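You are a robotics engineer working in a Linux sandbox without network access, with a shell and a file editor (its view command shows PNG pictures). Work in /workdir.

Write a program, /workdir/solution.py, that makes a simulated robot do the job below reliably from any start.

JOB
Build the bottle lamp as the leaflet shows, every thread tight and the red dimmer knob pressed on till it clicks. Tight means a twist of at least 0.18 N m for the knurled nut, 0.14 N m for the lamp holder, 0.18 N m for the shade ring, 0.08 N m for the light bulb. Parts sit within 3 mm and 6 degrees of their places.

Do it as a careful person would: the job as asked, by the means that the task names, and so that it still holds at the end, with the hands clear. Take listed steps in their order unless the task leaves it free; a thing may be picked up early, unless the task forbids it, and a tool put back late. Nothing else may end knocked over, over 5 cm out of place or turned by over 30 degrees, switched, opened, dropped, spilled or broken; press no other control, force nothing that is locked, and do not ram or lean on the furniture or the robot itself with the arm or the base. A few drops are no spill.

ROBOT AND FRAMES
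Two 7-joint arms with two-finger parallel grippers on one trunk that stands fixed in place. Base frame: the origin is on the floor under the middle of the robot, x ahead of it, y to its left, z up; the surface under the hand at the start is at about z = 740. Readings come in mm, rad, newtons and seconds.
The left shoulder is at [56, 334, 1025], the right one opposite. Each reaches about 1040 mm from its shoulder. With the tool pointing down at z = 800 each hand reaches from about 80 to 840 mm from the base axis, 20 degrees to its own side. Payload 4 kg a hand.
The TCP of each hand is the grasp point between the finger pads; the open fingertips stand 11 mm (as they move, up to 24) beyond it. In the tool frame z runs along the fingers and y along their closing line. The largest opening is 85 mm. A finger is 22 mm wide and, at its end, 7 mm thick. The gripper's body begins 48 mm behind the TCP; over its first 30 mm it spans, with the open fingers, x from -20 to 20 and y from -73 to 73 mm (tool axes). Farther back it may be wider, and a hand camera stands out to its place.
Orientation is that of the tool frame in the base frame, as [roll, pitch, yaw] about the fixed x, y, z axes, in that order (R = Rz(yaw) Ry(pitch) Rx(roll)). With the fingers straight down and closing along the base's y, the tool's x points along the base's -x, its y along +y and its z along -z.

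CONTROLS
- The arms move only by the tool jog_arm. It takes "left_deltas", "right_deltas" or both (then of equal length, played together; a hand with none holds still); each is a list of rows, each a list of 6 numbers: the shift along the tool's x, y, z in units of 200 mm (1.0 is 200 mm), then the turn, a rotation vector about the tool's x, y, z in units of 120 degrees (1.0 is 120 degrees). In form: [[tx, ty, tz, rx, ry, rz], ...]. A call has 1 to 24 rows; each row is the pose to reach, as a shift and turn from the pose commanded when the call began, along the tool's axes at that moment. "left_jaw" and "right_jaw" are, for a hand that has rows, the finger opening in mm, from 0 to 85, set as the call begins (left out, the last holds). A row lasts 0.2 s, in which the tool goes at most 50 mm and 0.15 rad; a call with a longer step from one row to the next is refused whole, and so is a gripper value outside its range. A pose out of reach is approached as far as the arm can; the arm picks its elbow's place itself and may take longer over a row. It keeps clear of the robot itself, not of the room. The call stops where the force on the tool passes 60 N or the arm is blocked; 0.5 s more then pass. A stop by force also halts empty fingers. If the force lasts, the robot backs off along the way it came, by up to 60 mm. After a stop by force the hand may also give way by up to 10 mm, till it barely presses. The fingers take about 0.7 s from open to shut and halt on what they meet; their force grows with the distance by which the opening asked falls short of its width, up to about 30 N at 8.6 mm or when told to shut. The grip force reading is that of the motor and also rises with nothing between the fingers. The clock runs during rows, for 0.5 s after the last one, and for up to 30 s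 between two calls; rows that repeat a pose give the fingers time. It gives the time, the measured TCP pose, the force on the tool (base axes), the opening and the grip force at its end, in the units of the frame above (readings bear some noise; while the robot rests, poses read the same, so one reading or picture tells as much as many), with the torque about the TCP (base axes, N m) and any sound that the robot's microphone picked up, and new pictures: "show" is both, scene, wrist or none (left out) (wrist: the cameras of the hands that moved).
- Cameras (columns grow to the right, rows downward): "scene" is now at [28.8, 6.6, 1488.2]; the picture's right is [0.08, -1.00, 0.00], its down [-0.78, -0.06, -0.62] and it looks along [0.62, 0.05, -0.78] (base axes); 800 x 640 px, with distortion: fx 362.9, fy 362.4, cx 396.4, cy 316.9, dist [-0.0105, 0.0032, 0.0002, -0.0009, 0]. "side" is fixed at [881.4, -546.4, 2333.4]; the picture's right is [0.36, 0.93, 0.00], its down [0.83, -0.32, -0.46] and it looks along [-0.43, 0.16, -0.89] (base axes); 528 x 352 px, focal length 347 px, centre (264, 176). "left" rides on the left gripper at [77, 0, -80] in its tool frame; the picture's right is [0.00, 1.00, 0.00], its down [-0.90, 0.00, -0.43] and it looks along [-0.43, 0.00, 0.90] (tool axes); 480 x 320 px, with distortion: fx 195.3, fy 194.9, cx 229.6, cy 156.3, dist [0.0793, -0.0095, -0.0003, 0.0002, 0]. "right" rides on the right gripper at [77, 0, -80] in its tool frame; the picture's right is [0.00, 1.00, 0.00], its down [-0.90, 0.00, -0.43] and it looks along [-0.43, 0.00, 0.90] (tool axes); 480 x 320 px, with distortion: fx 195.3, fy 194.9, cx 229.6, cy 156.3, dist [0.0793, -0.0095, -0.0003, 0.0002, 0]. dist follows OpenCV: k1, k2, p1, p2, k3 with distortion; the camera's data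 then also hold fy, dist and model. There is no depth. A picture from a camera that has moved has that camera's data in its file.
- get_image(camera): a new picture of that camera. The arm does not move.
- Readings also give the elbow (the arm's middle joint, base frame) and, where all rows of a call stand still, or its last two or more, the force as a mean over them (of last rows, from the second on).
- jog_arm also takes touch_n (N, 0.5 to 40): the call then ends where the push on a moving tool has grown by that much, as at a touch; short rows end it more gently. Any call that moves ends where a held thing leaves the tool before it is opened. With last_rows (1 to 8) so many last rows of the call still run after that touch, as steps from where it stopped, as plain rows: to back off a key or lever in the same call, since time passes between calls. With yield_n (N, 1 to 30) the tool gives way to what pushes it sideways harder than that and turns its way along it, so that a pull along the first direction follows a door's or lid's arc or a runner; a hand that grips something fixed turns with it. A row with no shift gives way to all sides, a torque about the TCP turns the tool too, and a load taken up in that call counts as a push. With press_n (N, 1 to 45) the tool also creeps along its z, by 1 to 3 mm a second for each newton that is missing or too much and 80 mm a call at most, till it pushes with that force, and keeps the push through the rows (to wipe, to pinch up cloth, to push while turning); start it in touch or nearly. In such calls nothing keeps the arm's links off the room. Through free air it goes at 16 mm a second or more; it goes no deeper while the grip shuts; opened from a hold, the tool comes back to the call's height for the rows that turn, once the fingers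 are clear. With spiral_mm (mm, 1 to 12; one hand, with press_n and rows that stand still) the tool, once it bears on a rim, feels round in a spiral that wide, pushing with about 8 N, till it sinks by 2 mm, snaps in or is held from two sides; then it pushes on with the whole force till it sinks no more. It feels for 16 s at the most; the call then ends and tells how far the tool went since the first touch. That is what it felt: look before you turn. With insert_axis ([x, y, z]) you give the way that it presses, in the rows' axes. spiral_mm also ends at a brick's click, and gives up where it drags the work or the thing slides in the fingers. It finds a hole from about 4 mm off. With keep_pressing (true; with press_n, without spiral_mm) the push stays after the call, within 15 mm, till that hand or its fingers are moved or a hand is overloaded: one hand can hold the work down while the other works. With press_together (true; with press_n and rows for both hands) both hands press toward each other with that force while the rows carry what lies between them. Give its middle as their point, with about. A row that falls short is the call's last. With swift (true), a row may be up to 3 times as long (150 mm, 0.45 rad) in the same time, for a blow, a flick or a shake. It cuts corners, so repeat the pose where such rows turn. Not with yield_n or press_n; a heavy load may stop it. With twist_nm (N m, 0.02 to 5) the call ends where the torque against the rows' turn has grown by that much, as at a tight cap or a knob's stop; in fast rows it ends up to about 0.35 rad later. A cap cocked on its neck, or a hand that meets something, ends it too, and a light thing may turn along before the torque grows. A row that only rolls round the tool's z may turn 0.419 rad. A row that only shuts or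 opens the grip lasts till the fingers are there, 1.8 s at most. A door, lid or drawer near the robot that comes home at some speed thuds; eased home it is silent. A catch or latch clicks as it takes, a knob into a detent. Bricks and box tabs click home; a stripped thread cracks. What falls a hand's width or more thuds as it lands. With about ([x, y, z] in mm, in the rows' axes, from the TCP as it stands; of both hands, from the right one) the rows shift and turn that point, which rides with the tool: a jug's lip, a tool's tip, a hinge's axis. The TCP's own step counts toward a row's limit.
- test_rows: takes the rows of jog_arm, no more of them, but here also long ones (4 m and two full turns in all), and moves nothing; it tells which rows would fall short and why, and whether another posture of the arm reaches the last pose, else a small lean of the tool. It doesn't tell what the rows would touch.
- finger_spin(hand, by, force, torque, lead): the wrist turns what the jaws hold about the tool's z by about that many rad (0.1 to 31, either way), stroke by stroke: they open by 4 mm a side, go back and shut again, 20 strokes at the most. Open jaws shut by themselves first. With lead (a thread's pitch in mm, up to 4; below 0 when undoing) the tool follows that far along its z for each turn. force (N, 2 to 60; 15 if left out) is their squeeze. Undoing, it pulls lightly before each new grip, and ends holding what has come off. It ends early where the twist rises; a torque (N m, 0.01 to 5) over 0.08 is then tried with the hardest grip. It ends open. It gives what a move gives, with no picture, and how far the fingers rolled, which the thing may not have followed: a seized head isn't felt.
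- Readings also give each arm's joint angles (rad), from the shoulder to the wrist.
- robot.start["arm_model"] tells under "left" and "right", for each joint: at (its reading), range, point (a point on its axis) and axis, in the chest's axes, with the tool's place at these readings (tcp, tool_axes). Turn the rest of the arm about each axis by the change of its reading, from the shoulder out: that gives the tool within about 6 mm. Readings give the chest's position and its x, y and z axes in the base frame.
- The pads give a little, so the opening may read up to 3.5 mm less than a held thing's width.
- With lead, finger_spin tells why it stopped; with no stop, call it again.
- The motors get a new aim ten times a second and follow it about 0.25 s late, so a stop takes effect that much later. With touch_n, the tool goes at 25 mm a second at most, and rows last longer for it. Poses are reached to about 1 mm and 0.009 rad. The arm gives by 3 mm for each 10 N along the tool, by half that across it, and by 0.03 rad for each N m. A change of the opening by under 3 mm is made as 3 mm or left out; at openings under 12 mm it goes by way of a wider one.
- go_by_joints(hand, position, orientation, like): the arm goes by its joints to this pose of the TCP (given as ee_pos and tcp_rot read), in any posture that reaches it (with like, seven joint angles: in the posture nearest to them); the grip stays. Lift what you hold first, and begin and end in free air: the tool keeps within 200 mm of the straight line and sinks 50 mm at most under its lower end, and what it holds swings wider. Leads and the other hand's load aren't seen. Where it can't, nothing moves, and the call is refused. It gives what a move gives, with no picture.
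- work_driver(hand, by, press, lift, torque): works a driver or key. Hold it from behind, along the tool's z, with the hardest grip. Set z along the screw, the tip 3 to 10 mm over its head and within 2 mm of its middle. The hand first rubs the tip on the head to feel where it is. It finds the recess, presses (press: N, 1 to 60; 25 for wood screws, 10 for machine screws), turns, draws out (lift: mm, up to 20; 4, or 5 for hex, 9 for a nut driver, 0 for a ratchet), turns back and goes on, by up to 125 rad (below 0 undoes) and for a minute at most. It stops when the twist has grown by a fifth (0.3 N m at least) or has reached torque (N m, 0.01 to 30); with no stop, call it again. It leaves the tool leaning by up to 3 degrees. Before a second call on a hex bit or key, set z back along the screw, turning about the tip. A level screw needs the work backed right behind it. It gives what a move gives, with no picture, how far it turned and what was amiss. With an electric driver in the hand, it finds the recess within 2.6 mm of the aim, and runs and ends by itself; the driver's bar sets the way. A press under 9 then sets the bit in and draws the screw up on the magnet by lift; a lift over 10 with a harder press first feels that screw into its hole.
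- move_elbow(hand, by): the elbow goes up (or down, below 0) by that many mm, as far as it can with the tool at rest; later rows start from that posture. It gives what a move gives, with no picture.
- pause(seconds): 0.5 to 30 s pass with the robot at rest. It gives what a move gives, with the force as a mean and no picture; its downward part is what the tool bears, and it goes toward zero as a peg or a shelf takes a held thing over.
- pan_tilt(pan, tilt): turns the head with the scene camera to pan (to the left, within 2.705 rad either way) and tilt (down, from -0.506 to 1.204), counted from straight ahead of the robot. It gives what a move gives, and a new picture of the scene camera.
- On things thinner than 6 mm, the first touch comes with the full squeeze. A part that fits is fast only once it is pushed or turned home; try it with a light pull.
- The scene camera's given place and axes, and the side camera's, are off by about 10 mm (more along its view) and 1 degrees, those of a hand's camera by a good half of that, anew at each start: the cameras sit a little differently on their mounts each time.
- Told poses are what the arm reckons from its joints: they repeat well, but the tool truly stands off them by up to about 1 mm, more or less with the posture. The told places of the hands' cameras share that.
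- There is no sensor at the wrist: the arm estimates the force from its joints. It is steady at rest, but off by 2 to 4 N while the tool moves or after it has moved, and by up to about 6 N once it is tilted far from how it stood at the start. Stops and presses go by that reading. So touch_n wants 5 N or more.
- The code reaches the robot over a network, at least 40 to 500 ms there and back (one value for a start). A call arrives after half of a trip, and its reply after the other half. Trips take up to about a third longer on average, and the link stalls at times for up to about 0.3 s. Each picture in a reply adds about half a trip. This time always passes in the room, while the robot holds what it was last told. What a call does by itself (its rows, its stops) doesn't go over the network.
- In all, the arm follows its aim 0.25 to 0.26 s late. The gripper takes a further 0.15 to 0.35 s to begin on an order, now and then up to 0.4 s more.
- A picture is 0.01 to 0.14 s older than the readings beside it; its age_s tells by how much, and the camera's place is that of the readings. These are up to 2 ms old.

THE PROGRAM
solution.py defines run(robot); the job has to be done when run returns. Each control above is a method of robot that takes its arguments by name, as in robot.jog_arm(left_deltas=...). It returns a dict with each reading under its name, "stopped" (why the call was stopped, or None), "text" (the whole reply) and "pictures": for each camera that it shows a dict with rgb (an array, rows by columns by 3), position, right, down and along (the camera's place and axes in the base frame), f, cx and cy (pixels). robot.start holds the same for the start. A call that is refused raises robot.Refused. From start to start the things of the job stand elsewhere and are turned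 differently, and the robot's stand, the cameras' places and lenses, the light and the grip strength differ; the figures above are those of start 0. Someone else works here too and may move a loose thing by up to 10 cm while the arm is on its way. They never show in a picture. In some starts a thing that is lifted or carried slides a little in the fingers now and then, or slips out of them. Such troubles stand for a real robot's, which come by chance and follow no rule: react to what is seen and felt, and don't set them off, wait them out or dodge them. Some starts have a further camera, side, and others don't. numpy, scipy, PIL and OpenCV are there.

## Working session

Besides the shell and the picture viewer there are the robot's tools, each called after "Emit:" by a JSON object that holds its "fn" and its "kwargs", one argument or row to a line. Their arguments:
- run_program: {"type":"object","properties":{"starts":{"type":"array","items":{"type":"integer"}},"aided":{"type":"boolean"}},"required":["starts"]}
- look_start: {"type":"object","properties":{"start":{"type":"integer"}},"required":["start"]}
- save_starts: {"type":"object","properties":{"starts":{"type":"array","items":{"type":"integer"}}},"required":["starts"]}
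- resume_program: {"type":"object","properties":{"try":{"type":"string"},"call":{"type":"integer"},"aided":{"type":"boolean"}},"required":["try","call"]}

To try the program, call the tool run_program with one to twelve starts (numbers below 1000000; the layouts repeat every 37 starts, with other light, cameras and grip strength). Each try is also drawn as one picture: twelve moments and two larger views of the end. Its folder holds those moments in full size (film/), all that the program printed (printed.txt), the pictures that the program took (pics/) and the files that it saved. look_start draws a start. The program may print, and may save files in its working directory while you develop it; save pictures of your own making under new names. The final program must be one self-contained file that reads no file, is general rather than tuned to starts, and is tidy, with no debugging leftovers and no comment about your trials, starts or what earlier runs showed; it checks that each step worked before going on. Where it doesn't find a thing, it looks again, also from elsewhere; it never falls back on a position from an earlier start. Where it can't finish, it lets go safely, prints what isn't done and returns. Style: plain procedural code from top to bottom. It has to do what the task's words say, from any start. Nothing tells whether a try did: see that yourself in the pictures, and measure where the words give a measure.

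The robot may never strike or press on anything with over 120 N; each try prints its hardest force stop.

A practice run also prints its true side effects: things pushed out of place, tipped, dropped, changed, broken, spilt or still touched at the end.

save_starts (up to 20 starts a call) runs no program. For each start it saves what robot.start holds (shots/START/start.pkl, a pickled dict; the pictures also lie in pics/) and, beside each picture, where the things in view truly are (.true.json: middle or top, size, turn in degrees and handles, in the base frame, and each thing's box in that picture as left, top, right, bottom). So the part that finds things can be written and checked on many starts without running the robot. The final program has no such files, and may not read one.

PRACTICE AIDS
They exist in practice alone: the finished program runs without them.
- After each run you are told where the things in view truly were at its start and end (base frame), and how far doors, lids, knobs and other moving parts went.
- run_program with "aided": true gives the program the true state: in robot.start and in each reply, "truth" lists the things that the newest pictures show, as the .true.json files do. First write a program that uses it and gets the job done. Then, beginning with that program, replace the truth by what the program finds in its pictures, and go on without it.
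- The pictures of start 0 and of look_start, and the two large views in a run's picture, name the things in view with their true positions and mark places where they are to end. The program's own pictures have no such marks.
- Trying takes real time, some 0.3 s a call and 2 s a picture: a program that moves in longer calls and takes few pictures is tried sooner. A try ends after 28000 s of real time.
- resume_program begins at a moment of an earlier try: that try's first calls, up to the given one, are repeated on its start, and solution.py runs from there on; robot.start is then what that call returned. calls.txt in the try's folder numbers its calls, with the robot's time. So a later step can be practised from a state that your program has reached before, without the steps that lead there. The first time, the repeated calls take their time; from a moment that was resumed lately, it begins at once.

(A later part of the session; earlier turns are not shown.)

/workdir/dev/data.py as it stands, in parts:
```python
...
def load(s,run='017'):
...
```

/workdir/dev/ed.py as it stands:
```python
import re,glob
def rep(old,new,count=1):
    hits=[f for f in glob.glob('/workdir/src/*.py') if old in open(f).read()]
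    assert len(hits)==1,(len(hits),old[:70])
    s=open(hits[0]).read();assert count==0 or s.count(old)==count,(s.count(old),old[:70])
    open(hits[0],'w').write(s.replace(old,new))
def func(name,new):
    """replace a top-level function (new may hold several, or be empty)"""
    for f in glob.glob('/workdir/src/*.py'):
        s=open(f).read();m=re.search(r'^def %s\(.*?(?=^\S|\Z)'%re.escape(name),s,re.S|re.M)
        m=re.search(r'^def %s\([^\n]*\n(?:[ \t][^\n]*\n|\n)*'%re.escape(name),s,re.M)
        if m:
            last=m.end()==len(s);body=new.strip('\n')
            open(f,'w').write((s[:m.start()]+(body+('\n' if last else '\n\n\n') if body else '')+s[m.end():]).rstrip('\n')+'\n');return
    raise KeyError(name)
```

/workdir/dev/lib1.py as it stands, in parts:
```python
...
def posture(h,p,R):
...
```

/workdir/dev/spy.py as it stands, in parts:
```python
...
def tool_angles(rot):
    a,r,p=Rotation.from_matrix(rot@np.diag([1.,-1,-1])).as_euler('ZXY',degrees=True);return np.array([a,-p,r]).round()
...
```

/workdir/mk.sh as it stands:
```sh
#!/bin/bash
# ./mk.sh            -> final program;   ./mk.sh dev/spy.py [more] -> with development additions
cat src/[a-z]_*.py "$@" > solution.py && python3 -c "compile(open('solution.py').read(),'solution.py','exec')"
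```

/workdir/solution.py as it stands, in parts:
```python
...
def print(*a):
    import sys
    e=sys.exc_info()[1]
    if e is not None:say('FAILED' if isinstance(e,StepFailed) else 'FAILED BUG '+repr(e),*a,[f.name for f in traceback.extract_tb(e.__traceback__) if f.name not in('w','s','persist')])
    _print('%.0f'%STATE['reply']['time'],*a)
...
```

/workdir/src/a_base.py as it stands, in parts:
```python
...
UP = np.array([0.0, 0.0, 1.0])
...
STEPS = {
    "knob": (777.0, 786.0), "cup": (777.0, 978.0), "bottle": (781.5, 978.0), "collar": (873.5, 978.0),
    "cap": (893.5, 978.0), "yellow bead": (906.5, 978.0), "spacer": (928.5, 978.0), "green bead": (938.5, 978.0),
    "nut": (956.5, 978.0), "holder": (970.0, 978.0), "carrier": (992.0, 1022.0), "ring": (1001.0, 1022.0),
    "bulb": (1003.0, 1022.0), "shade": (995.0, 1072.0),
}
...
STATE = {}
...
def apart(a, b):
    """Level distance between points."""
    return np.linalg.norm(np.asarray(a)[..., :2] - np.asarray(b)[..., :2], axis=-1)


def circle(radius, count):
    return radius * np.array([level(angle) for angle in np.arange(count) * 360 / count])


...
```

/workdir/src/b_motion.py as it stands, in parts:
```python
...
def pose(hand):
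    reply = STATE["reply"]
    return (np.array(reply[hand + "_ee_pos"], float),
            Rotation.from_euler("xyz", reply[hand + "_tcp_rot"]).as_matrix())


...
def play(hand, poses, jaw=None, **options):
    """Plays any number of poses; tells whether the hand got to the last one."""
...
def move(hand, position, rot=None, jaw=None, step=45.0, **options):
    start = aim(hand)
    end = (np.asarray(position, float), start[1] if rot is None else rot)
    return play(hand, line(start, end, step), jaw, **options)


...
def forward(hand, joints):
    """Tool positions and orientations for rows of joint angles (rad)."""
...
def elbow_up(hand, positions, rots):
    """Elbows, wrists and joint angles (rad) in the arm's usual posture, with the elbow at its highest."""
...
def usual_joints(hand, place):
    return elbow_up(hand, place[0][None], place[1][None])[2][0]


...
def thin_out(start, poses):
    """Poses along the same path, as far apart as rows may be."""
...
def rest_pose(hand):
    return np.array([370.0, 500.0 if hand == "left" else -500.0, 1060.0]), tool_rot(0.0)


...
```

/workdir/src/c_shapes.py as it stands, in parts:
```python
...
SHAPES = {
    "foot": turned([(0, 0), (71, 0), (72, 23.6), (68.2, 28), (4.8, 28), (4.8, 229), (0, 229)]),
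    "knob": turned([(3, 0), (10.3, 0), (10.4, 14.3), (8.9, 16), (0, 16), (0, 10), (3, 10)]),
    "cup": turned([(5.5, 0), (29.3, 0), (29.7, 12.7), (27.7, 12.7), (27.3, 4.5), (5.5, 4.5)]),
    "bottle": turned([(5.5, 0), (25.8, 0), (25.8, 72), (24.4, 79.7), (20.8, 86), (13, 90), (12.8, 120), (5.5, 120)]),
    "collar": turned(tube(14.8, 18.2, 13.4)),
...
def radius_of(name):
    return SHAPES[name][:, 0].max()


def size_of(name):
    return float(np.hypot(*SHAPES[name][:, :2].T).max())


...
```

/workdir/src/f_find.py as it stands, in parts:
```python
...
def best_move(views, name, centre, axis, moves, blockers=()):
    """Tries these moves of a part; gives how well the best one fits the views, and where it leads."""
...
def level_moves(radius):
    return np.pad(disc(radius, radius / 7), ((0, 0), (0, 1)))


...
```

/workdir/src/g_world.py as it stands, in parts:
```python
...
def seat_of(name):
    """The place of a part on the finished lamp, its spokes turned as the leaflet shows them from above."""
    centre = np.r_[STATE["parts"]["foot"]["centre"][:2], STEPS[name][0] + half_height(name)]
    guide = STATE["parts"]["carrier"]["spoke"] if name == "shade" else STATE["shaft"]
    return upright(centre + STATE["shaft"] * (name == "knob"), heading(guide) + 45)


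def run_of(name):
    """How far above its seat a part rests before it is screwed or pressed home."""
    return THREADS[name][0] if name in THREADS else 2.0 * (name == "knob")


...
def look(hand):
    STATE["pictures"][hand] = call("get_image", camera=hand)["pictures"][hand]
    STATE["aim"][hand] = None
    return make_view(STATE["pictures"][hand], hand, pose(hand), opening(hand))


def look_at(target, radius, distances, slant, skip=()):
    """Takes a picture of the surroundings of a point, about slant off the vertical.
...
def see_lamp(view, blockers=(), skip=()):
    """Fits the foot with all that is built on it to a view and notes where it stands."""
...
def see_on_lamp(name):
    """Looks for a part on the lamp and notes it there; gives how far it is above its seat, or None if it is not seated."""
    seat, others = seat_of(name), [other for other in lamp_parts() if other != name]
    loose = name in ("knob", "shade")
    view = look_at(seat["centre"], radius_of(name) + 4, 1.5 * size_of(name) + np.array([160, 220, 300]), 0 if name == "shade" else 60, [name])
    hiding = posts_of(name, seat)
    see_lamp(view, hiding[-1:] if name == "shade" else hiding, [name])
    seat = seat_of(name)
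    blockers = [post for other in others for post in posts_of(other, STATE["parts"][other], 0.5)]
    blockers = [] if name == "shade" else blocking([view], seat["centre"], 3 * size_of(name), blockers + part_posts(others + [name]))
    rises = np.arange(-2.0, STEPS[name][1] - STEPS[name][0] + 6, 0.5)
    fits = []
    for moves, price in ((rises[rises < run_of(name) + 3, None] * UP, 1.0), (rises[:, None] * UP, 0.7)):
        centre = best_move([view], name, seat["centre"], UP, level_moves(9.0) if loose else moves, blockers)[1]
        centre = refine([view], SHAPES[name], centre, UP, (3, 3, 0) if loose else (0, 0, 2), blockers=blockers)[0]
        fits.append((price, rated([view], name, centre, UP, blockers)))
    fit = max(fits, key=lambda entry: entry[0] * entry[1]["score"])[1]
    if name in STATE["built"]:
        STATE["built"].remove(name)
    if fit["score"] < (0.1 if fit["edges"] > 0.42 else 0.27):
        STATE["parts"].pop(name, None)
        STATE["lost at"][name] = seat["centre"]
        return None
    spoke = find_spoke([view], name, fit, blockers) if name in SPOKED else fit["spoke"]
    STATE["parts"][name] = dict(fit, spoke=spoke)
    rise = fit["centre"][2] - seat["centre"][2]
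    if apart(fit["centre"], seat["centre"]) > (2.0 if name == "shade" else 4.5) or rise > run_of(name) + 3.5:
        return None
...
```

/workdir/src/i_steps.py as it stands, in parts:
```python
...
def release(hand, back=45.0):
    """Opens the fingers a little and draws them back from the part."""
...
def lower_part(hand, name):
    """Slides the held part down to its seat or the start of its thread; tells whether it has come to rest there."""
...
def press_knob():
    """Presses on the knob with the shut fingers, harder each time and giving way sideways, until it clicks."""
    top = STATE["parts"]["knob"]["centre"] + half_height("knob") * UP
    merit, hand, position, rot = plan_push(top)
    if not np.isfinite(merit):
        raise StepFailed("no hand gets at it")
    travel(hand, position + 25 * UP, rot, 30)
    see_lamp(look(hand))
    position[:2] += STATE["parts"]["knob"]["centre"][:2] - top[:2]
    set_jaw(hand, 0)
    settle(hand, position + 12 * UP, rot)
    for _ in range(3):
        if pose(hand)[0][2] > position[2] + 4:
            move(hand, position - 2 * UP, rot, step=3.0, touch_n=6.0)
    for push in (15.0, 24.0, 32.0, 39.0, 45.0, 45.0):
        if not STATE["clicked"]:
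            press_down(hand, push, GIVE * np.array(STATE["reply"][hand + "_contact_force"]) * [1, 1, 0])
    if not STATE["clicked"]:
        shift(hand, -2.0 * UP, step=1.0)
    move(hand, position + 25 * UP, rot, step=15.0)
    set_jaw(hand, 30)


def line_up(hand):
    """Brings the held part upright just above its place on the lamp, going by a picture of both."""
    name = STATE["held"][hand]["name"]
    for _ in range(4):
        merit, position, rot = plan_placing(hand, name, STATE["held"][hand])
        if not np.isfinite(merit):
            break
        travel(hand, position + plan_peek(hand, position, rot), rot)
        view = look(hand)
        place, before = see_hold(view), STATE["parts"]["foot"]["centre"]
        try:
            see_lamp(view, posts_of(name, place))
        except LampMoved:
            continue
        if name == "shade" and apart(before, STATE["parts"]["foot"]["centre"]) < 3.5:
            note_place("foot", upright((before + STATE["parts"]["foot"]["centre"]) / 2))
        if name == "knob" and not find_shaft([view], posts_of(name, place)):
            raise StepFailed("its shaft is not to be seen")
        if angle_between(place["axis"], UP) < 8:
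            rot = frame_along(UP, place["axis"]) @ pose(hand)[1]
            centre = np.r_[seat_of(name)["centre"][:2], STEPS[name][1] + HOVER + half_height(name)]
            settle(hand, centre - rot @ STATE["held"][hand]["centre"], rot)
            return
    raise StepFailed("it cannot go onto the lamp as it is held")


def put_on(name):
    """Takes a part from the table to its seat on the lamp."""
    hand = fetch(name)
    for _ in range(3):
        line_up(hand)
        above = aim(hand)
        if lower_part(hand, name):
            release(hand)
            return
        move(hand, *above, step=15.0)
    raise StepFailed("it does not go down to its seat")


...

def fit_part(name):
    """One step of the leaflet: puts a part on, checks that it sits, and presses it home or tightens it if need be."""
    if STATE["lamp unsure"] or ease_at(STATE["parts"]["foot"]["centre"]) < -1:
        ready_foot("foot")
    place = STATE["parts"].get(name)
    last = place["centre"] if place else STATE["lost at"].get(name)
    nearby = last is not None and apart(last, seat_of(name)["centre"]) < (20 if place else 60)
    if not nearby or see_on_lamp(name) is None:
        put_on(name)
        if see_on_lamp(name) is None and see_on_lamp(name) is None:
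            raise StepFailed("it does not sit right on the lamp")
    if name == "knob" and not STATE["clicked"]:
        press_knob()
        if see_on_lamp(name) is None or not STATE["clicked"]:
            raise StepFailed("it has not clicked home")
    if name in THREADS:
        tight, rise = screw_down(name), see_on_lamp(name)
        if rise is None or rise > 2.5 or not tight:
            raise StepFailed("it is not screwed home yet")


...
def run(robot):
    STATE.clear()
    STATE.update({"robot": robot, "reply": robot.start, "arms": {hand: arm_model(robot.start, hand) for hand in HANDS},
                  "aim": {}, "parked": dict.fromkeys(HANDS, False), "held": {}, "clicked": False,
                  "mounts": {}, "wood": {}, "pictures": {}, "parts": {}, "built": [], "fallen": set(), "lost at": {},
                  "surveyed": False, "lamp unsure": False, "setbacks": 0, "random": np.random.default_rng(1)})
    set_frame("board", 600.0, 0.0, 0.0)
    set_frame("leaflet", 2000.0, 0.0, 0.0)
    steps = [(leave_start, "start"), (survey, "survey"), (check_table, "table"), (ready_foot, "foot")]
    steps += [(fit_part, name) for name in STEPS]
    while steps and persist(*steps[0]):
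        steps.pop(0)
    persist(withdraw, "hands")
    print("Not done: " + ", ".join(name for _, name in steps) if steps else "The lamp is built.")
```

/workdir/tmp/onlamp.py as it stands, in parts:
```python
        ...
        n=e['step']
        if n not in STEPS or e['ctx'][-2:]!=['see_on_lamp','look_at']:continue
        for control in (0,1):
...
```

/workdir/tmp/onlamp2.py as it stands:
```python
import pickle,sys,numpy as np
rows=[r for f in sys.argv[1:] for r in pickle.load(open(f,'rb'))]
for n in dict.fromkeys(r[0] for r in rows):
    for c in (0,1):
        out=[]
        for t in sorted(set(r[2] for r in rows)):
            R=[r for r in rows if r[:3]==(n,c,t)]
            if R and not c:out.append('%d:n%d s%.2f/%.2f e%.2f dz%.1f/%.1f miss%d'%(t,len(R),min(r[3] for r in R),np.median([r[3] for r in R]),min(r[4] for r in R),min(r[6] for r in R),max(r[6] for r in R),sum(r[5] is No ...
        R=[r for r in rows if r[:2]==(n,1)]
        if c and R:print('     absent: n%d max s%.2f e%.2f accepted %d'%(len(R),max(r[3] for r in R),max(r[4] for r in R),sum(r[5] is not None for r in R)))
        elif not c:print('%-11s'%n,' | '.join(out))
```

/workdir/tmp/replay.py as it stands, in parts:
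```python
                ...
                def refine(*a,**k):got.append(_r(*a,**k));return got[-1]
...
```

Emit:
{"fn": "run_program", "kwargs": {
  "starts": [13],
  "aided": true
}}

```text
start 13: the program ran to its end; ended at 221 s after 102 calls; force stops 0; side effects: bl cup is still touched; picture: runs/026_start13/film.png
truly, at the start (base frame, mm): lamp foot middle [537.0, 49.0, 863.0], turned 84.0 degrees; brass foot cup middle [410.0, 365.0, 755.0], turned 8.0 degrees; drilled bottle middle [623.0, 233.0, 809.0], turned 151.0 degrees; twine collar middle [517.0, 211.0, 756.0], turned -177.0 degrees; brass neck cap middle [407.0, 238.0, 755.0], turned -25.0 degrees; yellow wooden bead middle [592.0, 344.0, 760.0], turned -35.0 degrees; white spacer middle [585.0, 399.0, 754.0], turned -8.0 degrees; green wooden bead middle [359.0, 292.0, 758.0], turned 25.0 degrees; shade carrier middle [438.0, -353.0, 755.0], turned 113.0 degrees; lamp shade middle [658.0, -324.0, 807.0], turned 50.0 degrees; knurled nut middle [543.0, 382.0, 754.0], turned 6.0 degrees; lamp holder middle [369.0, -61.0, 768.0], turned -84.0 degrees; shade ring middle [552.0, -178.0, 755.0], turned -90.0 degrees; light bulb middle [481.0, -195.0, 765.0], turned -69.0 degrees; dimmer knob middle [434.0, -63.0, 757.0], turned 94.0 degrees; lamp project board middle [522.0, 22.0, 752.0], turned -90.0 degrees
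truly, at the end (base frame, mm): lamp foot middle [537.0, 49.0, 863.0], turned 84.0 degrees; brass foot cup middle [366.0, -500.0, 1045.0], turned -85.0 degrees; drilled bottle middle [623.0, 233.0, 809.0], turned 151.0 degrees; twine collar middle [517.0, 211.0, 756.0], turned -177.0 degrees; brass neck cap middle [407.0, 238.0, 755.0], turned -25.0 degrees; yellow wooden bead middle [592.0, 344.0, 760.0], turned -35.0 degrees; white spacer middle [585.0, 399.0, 754.0], turned -8.0 degrees; green wooden bead middle [359.0, 292.0, 758.0], turned 25.0 degrees; shade carrier middle [438.0, -353.0, 755.0], turned 113.0 degrees; lamp shade middle [658.0, -324.0, 807.0], turned 50.0 degrees; knurled nut middle [543.0, 382.0, 754.0], turned 6.0 degrees; lamp holder middle [369.0, -61.0, 768.0], turned -84.0 degrees; shade ring middle [552.0, -178.0, 755.0], turned -90.0 degrees; light bulb middle [481.0, -195.0, 765.0], turned -69.0 degrees; dimmer knob middle [589.0, 43.0, 785.0], turned 149.0 degrees; painted t-shirt middle [690.0, 607.0, 772.0], its own corners (two of the hem, then the upper outer ends) [[611.0, 602.0, 741.0], [683.0, 611.0, 741.0], [739.0, 508.0, 741.0], [635.0, 683.0, 741.0]], the middle of its top edge [774.0, 584.0, 745.0], 21% lying open
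twisted 219.4 ([0.35, 0.15, 1.0, 1.71, 3.01, -1.35, -2.47], [371.0, -500.0, 1060.0], [0.0, -0.0, -0.0], [127.9, -314.1, 1440.1])
unwind [ 370. -500. 1085.] REFUSED it found no way there; nothing moved
unwind [ 370. -500. 1200.] REFUSED it found no way there; nothing moved
unwind [ 500. -500. 1085.] REFUSED it found no way there; nothing moved
unwind [ 600. -450. 1150.] REFUSED it found no way there; nothing moved
unwind [ 300. -700. 1100.] REFUSED it found no way there; nothing moved
CRASH RuntimeError('enough')
219 robot time 219, cpu 28
```

```bash
cd /workdir && python3 - <<'EOF'
exec(open('/workdir/dev/ed.py').read())
func('unwind','''
def unwind(hand):
    """Takes the hand to its resting place by the joints, if it is not there yet or the arm is twisted out of its usual posture.

    A wrist that has flipped over is straightened first, and rolled back while it is straight.
    """
    position, rot = rest_pose(hand)
    now, usual = np.array(STATE["reply"][hand + "_joint angles"]), usual_joints(hand, (position + 25 * UP, rot))
    straight = np.array([1, 1, 1, 1, 1, 0.08, 1])
    if np.abs(now - usual).max() > 1.3 or np.linalg.norm(pose(hand)[0] - position) > 30:
        STATE["aim"][hand] = None
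        postures = np.array([now * straight, usual * straight, usual] if now[5] < 0 else [usual])
        try:
            for joints, there, turned_to in zip(postures, *forward(hand, postures)):
                call("go_by_joints", hand=hand, position=there.tolist(), like=joints.tolist(),
                     orientation=Rotation.from_matrix(turned_to).as_euler("xyz").tolist())
        except STATE["robot"].Refused:
            move(hand, position, rot)
    STATE["parked"][hand] = True
''')
EOF
cat > dev/flip.py <<'EOF'
def J(h='right'):return np.round(STATE['reply'][h+'_joint angles'],2).tolist(),pose(h)[0].round().tolist(),tool_angles(pose(h)[1]).tolist(),STATE['reply'][h+'_elbow']
_call=call
def call(c,**a):
    try:r=_call(c,**a)
    except STATE['robot'].Refused as e:_print(c,'REFUSED',e);raise
    if c=='go_by_joints':_print(r['time'],np.round(a['like'],2).tolist(),J(a['hand']))
    if r['time']>330:raise RuntimeError('enough')
    return r
EOF
./mk.sh dev/spy.py dev/flip.py && python3 dev/smoke.py
```

```text
0.0 [-0.5, 0.1, 0.0, 1.62, 0.0, 1.41, 0.5] ([0.62, 0.4, 1.35, 1.45, -0.39, 1.59, -2.44], [371.0, 499.0, 1085.0], [-0.0, 0.0, -0.0], [204.0, 239.9, 1410.0])
0.0 [-0.5, 0.1, 0.0, 1.62, -0.0, 1.41, 0.5] ([0.75, 0.27, 0.02, 1.39, -0.0, 1.48, 2.41], [371.0, -499.0, 1085.0], [-0.0, -0.0, 0.0], [145.0, -257.0, 1429.9])
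0.0 [-0.5, 0.1, 0.0, 1.62, 0.0, 1.41, 0.5] ([0.62, 0.4, 1.35, 1.45, -0.39, 1.59, -2.44], [371.0, 499.0, 1085.0], [-0.0, 0.0, -0.0], [204.0, 239.9, 1410.0])
0 robot time 0, cpu 33
smoke ok
```

Emit:
{"fn": "run_program", "kwargs": {
  "starts": [13],
  "aided": true
}}

```text
start 13: the program ran to its end; ended at 35 s after 21 calls; force stops 0; side effects: none; picture: runs/027_start13/film.png
truly, at the start (base frame, mm): lamp foot middle [537.0, 49.0, 863.0], turned 84.0 degrees; brass foot cup middle [410.0, 365.0, 755.0], turned 8.0 degrees; drilled bottle middle [623.0, 233.0, 809.0], turned 151.0 degrees; twine collar middle [517.0, 211.0, 756.0], turned -177.0 degrees; brass neck cap middle [407.0, 238.0, 755.0], turned -25.0 degrees; yellow wooden bead middle [592.0, 344.0, 760.0], turned -35.0 degrees; white spacer middle [585.0, 399.0, 754.0], turned -8.0 degrees; green wooden bead middle [359.0, 292.0, 758.0], turned 25.0 degrees; shade carrier middle [438.0, -353.0, 755.0], turned 113.0 degrees; lamp shade middle [658.0, -324.0, 807.0], turned 50.0 degrees; knurled nut middle [543.0, 382.0, 754.0], turned 6.0 degrees; lamp holder middle [369.0, -61.0, 768.0], turned -84.0 degrees; shade ring middle [552.0, -178.0, 755.0], turned -90.0 degrees; light bulb middle [481.0, -195.0, 765.0], turned -69.0 degrees; dimmer knob middle [434.0, -63.0, 757.0], turned 94.0 degrees; lamp project board middle [522.0, 22.0, 752.0], turned -90.0 degrees
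truly, at the end (base frame, mm): lamp foot middle [537.0, 49.0, 863.0], turned 84.0 degrees; brass foot cup middle [410.0, 365.0, 755.0], turned 8.0 degrees; drilled bottle middle [623.0, 233.0, 809.0], turned 151.0 degrees; twine collar middle [517.0, 211.0, 756.0], turned -177.0 degrees; brass neck cap middle [407.0, 238.0, 755.0], turned -25.0 degrees; yellow wooden bead middle [592.0, 344.0, 760.0], turned -35.0 degrees; white spacer middle [585.0, 399.0, 754.0], turned -8.0 degrees; green wooden bead middle [359.0, 292.0, 758.0], turned 25.0 degrees; shade carrier middle [438.0, -353.0, 755.0], turned 113.0 degrees; lamp shade middle [658.0, -324.0, 807.0], turned 50.0 degrees; knurled nut middle [543.0, 382.0, 754.0], turned 6.0 degrees; lamp holder middle [369.0, -61.0, 768.0], turned -84.0 degrees; shade ring middle [552.0, -178.0, 755.0], turned -90.0 degrees; light bulb middle [481.0, -195.0, 765.0], turned -69.0 degrees; dimmer knob middle [434.0, -63.0, 757.0], turned 94.0 degrees; painted t-shirt middle [690.0, 607.0, 772.0], its own corners (two of the hem, then the upper outer ends) [[611.0, 602.0, 741.0], [683.0, 611.0, 741.0], [739.0, 508.0, 741.0], [635.0, 683.0, 741.0]], the middle of its top edge [774.0, 584.0, 745.0], 21% lying open
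8.5 [-0.5, 0.1, 0.0, 1.62, -0.0, 1.42, 0.5] ([-0.45, 0.1, 0.06, 1.62, -0.0, 1.42, 0.51], [370.0, 499.0, 1085.0], [0.0, -0.0, -0.0], [97.1, 353.9, 1443.1])
16.4 [-0.5, 0.1, 0.0, 1.62, 0.0, 1.41, 0.5] ([-0.57, 0.11, -0.07, 1.62, 0.0, 1.42, 0.49], [371.0, -499.0, 1085.0], [-0.0, -0.0, 0.0], [95.0, -358.0, 1443.0])
19 survey: 'time'
22 survey: 'time'
23 survey: 'time'
25 survey: 'time'
27 survey: 'time'
28 survey: 'time'
30 survey: 'time'
32 survey: 'time'
35 Not done: survey, table, foot, knob, cup, bottle, collar, cap, yellow bead, spacer, green bead, nut, holder, carrier, ring, bulb, shade
35 robot time 35, cpu 1
```

```bash
cd /workdir && sed -i "s/if r\['time'\]>330/if r.get('time',0)>330/" dev/flip.py && ./mk.sh dev/spy.py dev/flip.py && python3 dev/smoke.py | tail -3
```

```text
0.0 [-0.5, 0.1, 0.0, 1.62, 0.0, 1.41, 0.5] ([0.62, 0.4, 1.35, 1.45, -0.39, 1.59, -2.44], [371.0, 499.0, 1085.0], [-0.0, 0.0, -0.0], [204.0, 239.9, 1410.0])
0 robot time 0, cpu 31
smoke ok
```

Emit:
{"fn": "run_program", "kwargs": {
  "starts": [13],
  "aided": true
}}

```text
start 13: the program ran to its end; ended at 331 s after 148 calls; force stops 0; side effects: bl cup is still touched; picture: runs/028_start13/film.png
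truly, at the start (base frame, mm): lamp foot middle [537.0, 49.0, 863.0], turned 84.0 degrees; brass foot cup middle [410.0, 365.0, 755.0], turned 8.0 degrees; drilled bottle middle [623.0, 233.0, 809.0], turned 151.0 degrees; twine collar middle [517.0, 211.0, 756.0], turned -177.0 degrees; brass neck cap middle [407.0, 238.0, 755.0], turned -25.0 degrees; yellow wooden bead middle [592.0, 344.0, 760.0], turned -35.0 degrees; white spacer middle [585.0, 399.0, 754.0], turned -8.0 degrees; green wooden bead middle [359.0, 292.0, 758.0], turned 25.0 degrees; shade carrier middle [438.0, -353.0, 755.0], turned 113.0 degrees; lamp shade middle [658.0, -324.0, 807.0], turned 50.0 degrees; knurled nut middle [543.0, 382.0, 754.0], turned 6.0 degrees; lamp holder middle [369.0, -61.0, 768.0], turned -84.0 degrees; shade ring middle [552.0, -178.0, 755.0], turned -90.0 degrees; light bulb middle [481.0, -195.0, 765.0], turned -69.0 degrees; dimmer knob middle [434.0, -63.0, 757.0], turned 94.0 degrees; lamp project board middle [522.0, 22.0, 752.0], turned -90.0 degrees
truly, at the end (base frame, mm): lamp foot middle [537.0, 49.0, 863.0], turned 84.0 degrees; brass foot cup middle [517.0, -784.0, 1308.0], turned 174.0 degrees; drilled bottle middle [623.0, 233.0, 809.0], turned 151.0 degrees; twine collar middle [517.0, 211.0, 756.0], turned -177.0 degrees; brass neck cap middle [407.0, 238.0, 755.0], turned -25.0 degrees; yellow wooden bead middle [592.0, 344.0, 760.0], turned -35.0 degrees; white spacer middle [585.0, 399.0, 754.0], turned -8.0 degrees; green wooden bead middle [359.0, 292.0, 758.0], turned 25.0 degrees; shade carrier middle [438.0, -353.0, 755.0], turned 113.0 degrees; lamp shade middle [658.0, -324.0, 807.0], turned 50.0 degrees; knurled nut middle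 [543.0, 382.0, 754.0], turned 6.0 degrees; lamp holder middle [369.0, -61.0, 768.0], turned -84.0 degrees; shade ring middle [552.0, -178.0, 755.0], turned -90.0 degrees; light bulb middle [481.0, -195.0, 765.0], turned -69.0 degrees; dimmer knob middle [589.0, 43.0, 785.0], turned -30.0 degrees; painted t-shirt middle [690.0, 607.0, 772.0], its own corners (two of the hem, then the upper outer ends) [[611.0, 602.0, 741.0], [683.0, 611.0, 741.0], [739.0, 508.0, 741.0], [635.0, 683.0, 741.0]], the middle of its top edge [774.0, 584.0, 745.0], 21% lying open
8.5 [-0.5, 0.1, 0.0, 1.62, -0.0, 1.42, 0.5] ([-0.45, 0.1, 0.06, 1.62, -0.0, 1.42, 0.51], [370.0, 499.0, 1085.0], [0.0, -0.0, -0.0], [97.1, 353.9, 1443.1])
16.4 [-0.5, 0.1, 0.0, 1.62, 0.0, 1.41, 0.5] ([-0.57, 0.11, -0.07, 1.62, 0.0, 1.42, 0.49], [371.0, -499.0, 1085.0], [-0.0, -0.0, 0.0], [95.0, -358.0, 1443.0])
219.8 [0.54, 0.21, 1.29, 1.72, 2.93, -0.11, -2.36] ([0.56, 0.23, 1.33, 1.72, 2.73, -0.12, -2.17], [578.0, -709.0, 1273.0], [-28.0, 65.0, -42.0], [150.2, -285.0, 1433.1])
go_by_joints REFUSED it found no way there; nothing moved
242.5 [0.48, 0.18, 1.17, 1.72, 2.97, -0.11, -2.41] ([0.51, 0.2, 1.23, 1.72, 2.81, -0.11, -2.26], [590.0, -696.0, 1270.0], [-26.0, 66.0, -39.0], [142.0, -294.9, 1436.0])
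go_by_joints REFUSED it found no way there; nothing moved
246 cup: the right hand does not get to its pose
267.9 [0.47, 0.17, 1.14, 1.72, 2.99, -0.11, -2.45] ([0.49, 0.18, 1.18, 1.72, 2.83, -0.11, -2.29], [595.0, -686.0, 1272.0], [-25.0, 66.0, -37.0], [134.0, -300.9, 1438.0])
go_by_joints REFUSED it found no way there; nothing moved
291 cup: it slipped out of the fingers
331.2 [0.64, 0.47, 1.69, 1.72, 2.67, -0.12, -2.03] ([0.63, 0.48, 1.7, 1.72, 2.52, -0.13, -1.89], [505.0, -773.0, 1309.0], [-42.0, 66.0, -61.0], [230.0, -220.9, 1394.0])
CRASH RuntimeError('enough')
331 robot time 331, cpu 33
```

```bash
cd /workdir && ./mk.sh && cat > tmp/fk.py <<'EOF'
import pickle,runpy,numpy as np
g=runpy.run_path('/workdir/solution.py');S=g['STATE']
st=pickle.load(open('/workdir/shots/13/start.pkl','rb'));S['arms']={h:g['arm_model'](st,h) for h in('left','right')}
def path(a,b):
    a,b=np.array(a),np.array(b);s=np.linspace(0,1,21)[:,None];p,r=g['forward']('right',a+s*(b-a))
    d=p-p[0];u=p[-1]-p[0];t=np.clip(d@u/(u@u+1e-9),0,1);dev=np.linalg.norm(d-t[:,None]*u,axis=1).max()
    print(p[0].round(),p[-1].round(),'dev %.0f sink %.0f'%(dev,min(p[0,2],p[-1,2])-p[:,2].min()))
path([0.56,0.23,1.33,1.72,2.73,-0.12,-2.17],[-0.5,0.1,0,1.62,0,0.113,0.5])
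path([0.35,0.15,1.0,1.71,3.01,-1.35,-2.47],[-0.5,0.1,0,1.62,0,1.41,0.5])
path([0.13,0.31,-0.72,1.76,-0.72,0.61,1.3],[1.19,1.27,2.19,1.2,2.13,-1.67,-3.06])
EOF
python3 tmp/fk.py; grep -n "go_by" runs/028_start13/calls.txt
```

```text
[ 576. -711. 1272.] [ 633. -641. 1317.] dev 26 sink 0
[ 371. -501. 1061.] [ 373. -500. 1087.] dev 382 sink 0
[ 356.  150. 1103.] [ 598. -153. 1101.] dev 266 sink 82
2:2 8.5 s go_by_joints
4:4 16.4 s go_by_joints
96:96 219.8 s go_by_joints
104:104 242.5 s go_by_joints
114:114 267.9 s go_by_joints
124:124 290.7 s go_by_joints
145:145 331.2 s go_by_joints
```

```bash
cd /workdir && cat > dev/flip.py <<'EOF'
def J(h='right'):return np.round(STATE['reply'][h+'_joint angles'],2).tolist(),pose(h)[0].round().tolist(),tool_angles(pose(h)[1]).tolist()
def go(h,like,tag):
    STATE['aim'][h]=None;p,r=forward(h,np.array([like]))
    try:
        call('go_by_joints',hand=h,position=p[0].tolist(),orientation=Rotation.from_matrix(r[0]).as_euler('xyz').tolist(),like=list(map(float,like)));_print(tag,'OK',J(h));return True
    except STATE['robot'].Refused as e:_print(tag,'REFUSED',np.round(like,2).tolist());return False
def rows(h,b,tag):
    a=np.array(STATE['reply'][h+'_joint angles']);s=np.linspace(0,1,60)[1:,None];STATE['aim'][h]=None
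    play(h,thin_out(pose(h),list(zip(*forward(h,a+s*(b-a))))));_print(tag,'rows',J(h))
def w(j,**k):
    j=np.array(j,float)
    for n,v in k.items():j[int(n[1])-1]=v
    return j
_unwind=unwind
def unwind(h):
    if STATE['reply']['time']<30:return _unwind(h)
    rest=rest_pose(h);now=lambda:np.array(STATE['reply'][h+'_joint angles']);usual=usual_joints(h,(rest[0]+25*UP,rest[1]))
    if now()[5]<0:
        _print('twisted',STATE['reply']['time'],J(h));first=now()
        for tag,like in (('A',w(first,j6=-0.5)),('B',w(usual,j6=-0.5)),('C',usual)):
            if not go(h,like,tag):rows(h,like,tag)
        _print('again, by rows only')
        for like in (w(usual,j6=-0.5),w(first,j6=-0.5),first):
            if not go(h,like,'back'):rows(h,like,'back')
        for tag,like in (('A',w(first,j6=-0.6)),('B',w(usual,j6=-0.6)),('C',usual)):rows(h,like,tag)
        raise RuntimeError('enough')
    STATE['parked'][h]=True
    if STATE['reply']['time']>330:raise RuntimeError('no flip')
EOF
./mk.sh dev/spy.py dev/flip.py && python3 dev/smoke.py | tail -3
```

```text
0 robot time 0, cpu 32
smoke ok
```

Emit:
{"fn": "run_program", "kwargs": {
  "starts": [13],
  "aided": true
}}

```text
start 13: the program ran to its end; ended at 258 s after 102 calls; force stops 0; side effects: bl cup is still touched; picture: runs/029_start13/film.png
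truly, at the start (base frame, mm): lamp foot middle [537.0, 49.0, 863.0], turned 84.0 degrees; brass foot cup middle [410.0, 365.0, 755.0], turned 8.0 degrees; drilled bottle middle [623.0, 233.0, 809.0], turned 151.0 degrees; twine collar middle [517.0, 211.0, 756.0], turned -177.0 degrees; brass neck cap middle [407.0, 238.0, 755.0], turned -25.0 degrees; yellow wooden bead middle [592.0, 344.0, 760.0], turned -35.0 degrees; white spacer middle [585.0, 399.0, 754.0], turned -8.0 degrees; green wooden bead middle [359.0, 292.0, 758.0], turned 25.0 degrees; shade carrier middle [438.0, -353.0, 755.0], turned 113.0 degrees; lamp shade middle [658.0, -324.0, 807.0], turned 50.0 degrees; knurled nut middle [543.0, 382.0, 754.0], turned 6.0 degrees; lamp holder middle [369.0, -61.0, 768.0], turned -84.0 degrees; shade ring middle [552.0, -178.0, 755.0], turned -90.0 degrees; light bulb middle [481.0, -195.0, 765.0], turned -69.0 degrees; dimmer knob middle [434.0, -63.0, 757.0], turned 94.0 degrees; lamp project board middle [522.0, 22.0, 752.0], turned -90.0 degrees
truly, at the end (base frame, mm): lamp foot middle [537.0, 49.0, 863.0], turned 84.0 degrees; brass foot cup middle [365.0, -500.0, 1068.0], turned -81.0 degrees; drilled bottle middle [623.0, 233.0, 809.0], turned 151.0 degrees; twine collar middle [517.0, 211.0, 756.0], turned -177.0 degrees; brass neck cap middle [407.0, 238.0, 755.0], turned -25.0 degrees; yellow wooden bead middle [592.0, 344.0, 760.0], turned -35.0 degrees; white spacer middle [585.0, 399.0, 754.0], turned -8.0 degrees; green wooden bead middle [359.0, 292.0, 758.0], turned 25.0 degrees; shade carrier middle [438.0, -353.0, 755.0], turned 113.0 degrees; lamp shade middle [658.0, -324.0, 807.0], turned 50.0 degrees; knurled nut middle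 [543.0, 382.0, 754.0], turned 6.0 degrees; lamp holder middle [369.0, -61.0, 768.0], turned -84.0 degrees; shade ring middle [552.0, -178.0, 755.0], turned -90.0 degrees; light bulb middle [481.0, -195.0, 765.0], turned -69.0 degrees; dimmer knob middle [589.0, 43.0, 785.0], turned 131.0 degrees; painted t-shirt middle [690.0, 607.0, 772.0], its own corners (two of the hem, then the upper outer ends) [[611.0, 602.0, 741.0], [683.0, 611.0, 741.0], [739.0, 508.0, 741.0], [635.0, 683.0, 741.0]], the middle of its top edge [774.0, 584.0, 745.0], 21% lying open
twisted 207.9 ([0.53, 0.21, 1.26, 1.72, 2.94, -1.36, -2.37], [370.0, -500.0, 1059.0], [-0.0, -0.0, 0.0])
A OK ([0.56, 0.23, 1.33, 1.72, 2.85, -0.52, -2.3], [539.0, -664.0, 1168.0], [-12.0, 40.0, -32.0])
B OK ([-0.42, 0.1, 0.09, 1.63, -0.0, -0.5, 0.49], [626.0, -639.0, 1499.0], [-39.0, 112.0, -27.0])
C OK ([-0.51, 0.1, -0.01, 1.62, 0.0, 1.41, 0.5], [370.0, -499.0, 1085.0], [-0.0, -0.0, -0.0])
again, by rows only
back OK ([-0.48, 0.1, 0.02, 1.62, 0.0, -0.5, 0.5], [626.0, -639.0, 1500.0], [-39.0, 112.0, -27.0])
back OK ([0.57, 0.23, 1.33, 1.72, 2.86, -0.5, -2.3], [539.0, -664.0, 1167.0], [-12.0, 40.0, -32.0])
back OK ([0.53, 0.22, 1.28, 1.72, 2.93, -1.37, -2.36], [371.0, -500.0, 1059.0], [0.0, -0.0, 0.0])
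A rows ([0.64, 0.34, 1.54, 1.72, 2.6, -0.67, -2.09], [523.0, -650.0, 1146.0], [-9.0, 35.0, -29.0])
B rows ([0.48, 0.15, 1.16, 1.65, 0.15, -0.61, 0.18], [616.0, -633.0, 1527.0], [-42.0, 118.0, -26.0])
C rows ([-0.21, 0.1, 0.33, 1.63, -0.03, 1.41, 0.54], [371.0, -500.0, 1085.0], [0.0, -0.0, -0.0])
CRASH RuntimeError('enough')
258 robot time 258, cpu 30
```

```bash
cd /workdir && python3 - <<'EOF'
exec(open('/workdir/dev/ed.py').read())
func('unwind','''
def unwind(hand):
    """Takes the hand to its resting place by the joints, if it is not there yet or the arm is twisted out of its usual posture.

    A wrist that has flipped over is rolled back while it is only a little bent.
    """
    position, rot = rest_pose(hand)
    now, usual = np.array(STATE["reply"][hand + "_joint angles"]), usual_joints(hand, (position + 25 * UP, rot))
    if np.abs(now - usual).max() > 1.3 or np.linalg.norm(pose(hand)[0] - position) > 30:
        STATE["aim"][hand] = None
        postures = np.array([now, usual, usual] if now[5] < 0 else [usual])
        postures[:-1, 5] = -0.5
        try:
            for joints, there, turned_to in zip(postures, *forward(hand, postures)):
                call("go_by_joints", hand=hand, position=there.tolist(), like=joints.tolist(),
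                     orientation=Rotation.from_matrix(turned_to).as_euler("xyz").tolist())
        except STATE["robot"].Refused:
            move(hand, position, rot)
    STATE["parked"][hand] = True
''')
func('reach_margin','''
def reach_margin(hand, positions, rots):
    """How far (about rad) each pose stays inside the comfortable joint ranges; below 0 it is not used.

    A nearly straight wrist and a reach across the body, where the wrist may flip over, count from well before their limits.
    """
    _, wrists, joints = elbow_up(hand, positions, rots)
    arm = STATE["arms"][hand]
    span = np.linalg.norm(wrists - arm["shoulder"], axis=1)
    bent, across = joints[:, 5] - 0.2, (230 + wrists[:, 1] * np.sign(arm["shoulder"][1])) / 100
    return np.min([(arm["upper"] + arm["fore"] - 12 - span) / 80, 2.42 - joints[:, 3], 1.95 - joints[:, 5],
                   2.75 - np.abs(joints[:, 6]), 2.5 - np.abs(joints[:, 4]), 2.0 - np.abs(joints[:, 0]), joints[:, 1] + 0.7,
                   (np.hypot(wrists[:, 0], wrists[:, 1]) - 230) / 100, bent, np.abs(bent) / 2.5, across, np.abs(across) / 9], axis=0)
''')
EOF
cat src/c_shapes.py | sed -n 1,110p
```

```text
# ---------------------------------------------------------------- the parts

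def turned(*loops):
    """Section of a turned part from counter-clockwise loops of (radius, height), its middle put at height 0.

    Each row is a corner, the step to the next one, that face's normal and the normal of the face before.
    """
    rows = []
    for loop in loops:
        corners = np.array(loop, float)
        steps = np.roll(corners, -1, 0) - corners
        normals = unit(steps[:, ::-1] * [1, -1])
        rows.append(np.hstack([corners, steps, normals, np.roll(normals, 1, 0)]))
    section = np.vstack(rows)
    section[:, 1] -= section[:, 1].max() / 2
    return section


def raised(section, by):
    return section + by * np.eye(8)[1]


def tube(inner, outer, height, bottom=0.0):
    return [(inner, bottom), (outer, bottom), (outer, bottom + height), (inner, bottom + height)]


def bead(radius, height, end):
    bulge = np.linspace(-1, 1, 7)
    flank = zip(np.sqrt(radius ** 2 - (radius ** 2 - end ** 2) * bulge ** 2), (bulge + 1) * height / 2)
    return [(5.6, 0), *flank, (5.6, height)]


SHAPES = {
    "foot": turned([(0, 0), (71, 0), (72, 23.6), (68.2, 28), (4.8, 28), (4.8, 229), (0, 229)]),
    "knob": turned([(3, 0), (10.3, 0), (10.4, 14.3), (8.9, 16), (0, 16), (0, 10), (3, 10)]),
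    "cup": turned([(5.5, 0), (29.3, 0), (29.7, 12.7), (27.7, 12.7), (27.3, 4.5), (5.5, 4.5)]),
    "bottle": turned([(5.5, 0), (25.8, 0), (25.8, 72), (24.4, 79.7), (20.8, 86), (13, 90), (12.8, 120), (5.5, 120)]),
    "collar": turned(tube(14.8, 18.2, 13.4)),
    "cap": turned([(14, 0), (16.8, 0), (16.8, 9.5), (10, 13), (5.4, 13), (5.4, 8), (14, 8)]),
    "yellow bead": turned(bead(16.05, 22, 11.5)),
    "spacer": turned(tube(5.5, 10.9, 10)),
    "green bead": turned(bead(13.4, 18, 9.4)),
    "nut": turned(tube(5.1, 13.2, 11)),
    "holder": turned([(5.2, 0), (12, 0), (16.4, 4.7), (16.9, 18), (20.8, 18), (20.8, 22), (13.9, 22), (13.7, 52),
                      (6.6, 52), (6.6, 33), (0, 33), (0, 8), (5.2, 8)]),
    "carrier": turned(tube(14.7, 20.8, 8.8)),
    "ring": turned(tube(14.6, 20, 11.6)),
    "bulb": turned([(0, 0), (2.7, 0), (5.4, 2.5), (5.4, 19), (6.8, 19.5),
                    *[(21.15 * np.cos(angle), 47.85 + 21.15 * np.sin(angle)) for angle in np.radians(np.arange(-30, 80, 15))], (0, 69)]),
    "shade": turned([(68.8, 0), (69.8, 0), (44.7, 92), (43.7, 92)], [(0, 100), (9, 100), (9, 110.3), (3.8, 116), (0, 116)]),
}

# Ranges of redness, blueness, tint and lightness, all in logs of the board's colour.
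MATERIALS = {
    "red": [(0.42, 9, -0.3, 0.7, -9, 9, -9, 9)],
    "blue": [(-9, -0.33, 0.55, 9, -9, 9, -9, 9)],
    "green": [(-9, -0.36, -9, 0.0, -9, 9, -9, 9)],
    "yellow": [(-0.09, 0.045, -9, -0.52, -9, 9, -9, 9)],
    "brass": [(0.04, 0.4, -9, -0.27, -9, 9, -9, 9), (-0.2, 0.1, -9, 0.1, -9, 9, 0.33, 9)],
    "white": [(-9, 9, 0.13, 0.38, -0.05, 0.07, -0.7, 9)],
    "black": [(-9, 9, 0.02, 0.4, -0.09, 0.08, -9, -0.42)],
    "walnut": [(-9, 0.36, -0.25, 0.35, 0.075, 9, -9, -0.1)],
    "twine": [(0.03, 0.18, -0.33, -0.055, -9, 0.07, -9, -0.08)],
    "cream": [(-0.11, -0.03, 0.0, 0.14, -9, 9, -9, 9)],
}

# What each part is made of, and the tilts at which it can rest.
LOOKS = {
    "foot": ("walnut", (0,)), "shade": ("cream", (0, 75.5, 180)), "bottle": ("blue", (0, 90)),
    "cup": ("brass", (0, 180, 90)), "carrier": ("brass", (0, 180)), "bulb": ("white", (71, 0)),
    "holder": ("white", (103, 0, 180)), "knob": ("red", (0, 180, 90)), "green bead": ("green", (0, 90)),
    "yellow bead": ("yellow", (0, 90)), "cap": ("brass", (0, 180, 90)), "ring": ("black", (0, 90)),
    "nut": ("white", (0, 90)), "spacer": ("white", (0, 90)), "collar": ("twine", (0, 90)),
}
SYMMETRIC = ("collar", "yellow bead", "spacer", "green bead", "nut", "ring")
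SPOKED = ("carrier", "shade")


def half_height(name):
    return SHAPES[name][:, 1].max()


def radius_of(name):
    return SHAPES[name][:, 0].max()


def size_of(name):
    return float(np.hypot(*SHAPES[name][:, :2].T).max())


def reach_along(name, axis, direction):
    """How far the part extends from its middle in a direction."""
    cosine = np.clip(axis @ direction, -1, 1)
    return (SHAPES[name][:, :2] @ [np.sqrt(1 - cosine ** 2), cosine]).max()


def girth(section, heights):
    """The outer radius of a turned shape at these heights."""
    share = (np.asarray(heights, float)[..., None] - section[:, 1]) / np.where(section[:, 3] == 0, 1e-9, section[:, 3])
    return np.where((share >= 0) & (share <= 1), section[:, 0] + share * section[:, 2], 0).max(-1)


def grip_width(name):
    return 2 * float(girth(SHAPES[name], np.mean(GRIPS[name][:2]) - half_height(name)))


def slices(section, tolerance):
    """Stacked cylinders (radius, bottom, top) that enclose a turned shape within a tolerance."""
```

```bash
cd /workdir && python3 - <<'EOF'
exec(open('/workdir/dev/ed.py').read())
rep('''    loose = name in ("knob", "shade")
    view = look_at(seat["centre"], radius_of(name) + 4, 1.5 * size_of(name) + np.array([160, 220, 300]), 0 if name == "shade" else 60, [name])
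''','''    loose, play = name in ("knob", "shade"), 1.8 * (name == "collar")
    view = look_at(seat["centre"], radius_of(name) + 4, 1.5 * size_of(name) + np.array([160, 220, 300]),
                   0 if name == "shade" else 60, [name] if name == "knob" else others + [name])
''')
rep('''    rises = np.arange(-2.0, STEPS[name][1] - STEPS[name][0] + 6, 0.5)
    fits = []
    for moves, price in ((rises[rises < run_of(name) + 3, None] * UP, 1.0), (rises[:, None] * UP, 0.7)):
        centre = best_move([view], name, seat["centre"], UP, level_moves(9.0) if loose else moves, blockers)[1]
        centre = refine([view], SHAPES[name], centre, UP, (3, 3, 0) if loose else (0, 0, 2), blockers=blockers)[0]
''','''    rises = np.arange(-2.0, STEPS[name][1] - STEPS[name][0] + 6, 0.5)[:, None]
    moves, fits = np.vstack([rises * UP + aside for aside in (0 * UP, *circle(play, 6))]), []
    for moves, price in ((moves[moves[:, 2] < run_of(name) + 3], 1.0), (moves, 0.7)):
        centre = best_move([view], name, seat["centre"], UP, level_moves(9.0) if loose else moves, blockers)[1]
        centre = refine([view], SHAPES[name], centre, UP, (3, 3, 0) if loose else (play / 2, play / 2, 2), blockers=blockers)[0]
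''')
rep('''    if fit["score"] < (0.1 if fit["edges"] > 0.42 else 0.27):''','''    if fit["score"] < (0.09 if fit["edges"] > 0.42 or name in ("collar", "shade") else 0.27):''')
rep('''    see_lamp(look(hand))
    position[:2] += STATE["parts"]["knob"]["centre"][:2] - top[:2]
''','''    view = look(hand)
    see_lamp(view)
    centre = best_move([view], "knob", seat_of("knob")["centre"] + run_of("knob") * UP, UP, level_moves(7.0))[1]
    position[:2] += refine([view], SHAPES["knob"], centre, UP, (3, 3, 0))[0][:2] - top[:2]
''')
rep('''        if lower_part(hand, name):
            release(hand)
''','''        if lower_part(hand, name):
            STATE["last put on"] = name
            release(hand)
''')
rep('''    place = STATE["parts"].get(name)
    last = place["centre"] if place else STATE["lost at"].get(name)
    nearby = last is not None and apart(last, seat_of(name)["centre"]) < (20 if place else 60)
    if not nearby or see_on_lamp(name) is None:
''','''    if not may_be_on_lamp(name) or see_on_lamp(name) is None:
''')
rep('''def fit_part(name):''','''def may_be_on_lamp(name):
    """Whether an earlier go at this step may have left the part on the lamp."""
    seat = seat_of(name)["centre"]
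    if name in STATE["parts"]:
        return apart(STATE["parts"][name]["centre"], seat) < 20
    return name == STATE["last put on"] or apart(STATE["lost at"].get(name, 0 * UP), seat) < 60


def fit_part(name):''')
rep('''"surveyed": False, "lamp unsure": False, "setbacks": 0,''','''"surveyed": False, "lamp unsure": False, "last put on": None, "setbacks": 0,
                 ''')
EOF
./mk.sh; export OMP_NUM_THREADS=1 OPENBLAS_NUM_THREADS=1; sed -i 's/        if n not in STEPS or e/        if n not in STEPS or (os.environ.get("ONLY") and n not in os.environ["ONLY"].split(",")) or e/' tmp/onlamp.py
(ONLY=bottle,collar,bulb,shade python3 tmp/onlamp.py tmp/ol1.pkl 022 020 & ONLY=bottle,collar,bulb,shade python3 tmp/onlamp.py tmp/ol2.pkl 021 018; wait); python3 tmp/onlamp2.py tmp/ol1.pkl tmp/ol2.pkl; ONLY=collar python3 tmp/replay.py lamp 022:2 021:17
```

```text
021 6 97 shade the lamp is not where it was
018 9 124 shade the lamp is not where it was
bottle      -10:n26 s0.55/0.67 e0.54 dz-1.1/1.8 miss0 | 80:n11 s0.59/0.69 e0.63 dz-0.9/1.5 miss0
collar      -10:n31 s0.21/0.33 e0.52 dz-3.4/1.3 miss0 | 10:n8 s0.14/0.19 e0.61 dz-2.8/0.3 miss0 | 80:n7 s0.47/0.55 e0.72 dz-2.1/-0.7 miss0
     absent: n37 max s0.04 e0.32 accepted 0
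cap         
     absent: n46 max s0.14 e0.37 accepted 0
bulb        -10:n12 s0.38/0.53 e0.53 dz-1.2/0.8 miss0 | 60:n1 s0.84/0.84 e0.90 dz-0.3/-0.3 miss0 | 80:n53 s0.05/0.62 e0.14 dz-9.0/304.7 miss6
shade       30:n36 s0.08/0.19 e0.47 dz0.0/0.0 miss7 | 80:n3 s0.48/0.49 e0.74 dz0.0/0.0 miss0
     absent: n60 max s0.04 e0.24 accepted 0
2#27 collar      on lamp -0.2 true -0 0.55 0.75   0.5   0.3  -1.0 t -2 / 0.48 0.68   0.7  -0.8   0.1 t -2 foot [ 0.4 -0. ]
2#28 collar      on lamp -0.3 true -0 0.28 0.60   1.7  -0.8  -1.1 t -2 foot [ 0.6 -0. ]
2#29 collar      on lamp -0.8 true -0 0.18 0.75   0.7  -0.9  -1.6 t -2 foot [0.4 0. ]
2#78 collar      on lamp 1.1 true -0 0.14 0.71   0.7  -0.7   0.3 t -2 foot [ 0.5 -0.3]
17#29 collar      on lamp 2.1 true -0 0.24 0.55  -2.1  -0.7   1.3 t -3 !! foot [-2.6 -0.9]
17#30 collar      on lamp 0.7 true -0 0.32 0.76  -0.1  -0.7  -0.1 t -3 foot [ 0.3 -1.1]
17#31 collar      on lamp 1.7 true -0 0.24 0.52  -0.8   0.6   0.9 t -3 / 0.19 0.47  -1.2   3.1   5.3 t -3 !! foot [-0.8  1.2]
17#47 collar      on lamp -2.6 true -0 0.44 0.67   1.8  -0.3  -3.4 t -3 !! foot [ 0.3 -0.5]
17#63 collar      on lamp -0.9 true -0 0.20 0.67   0.0  -0.3  -1.7 t -3 / 0.16 0.62   0.6   0.0   3.6 t -3 !! foot [ 0.  -0.8]
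17#78 collar      on lamp -2.0 true -0 0.15 0.72  -0.7  -0.7  -2.8 t -3 !! foot [-0.5 -0.4]
```

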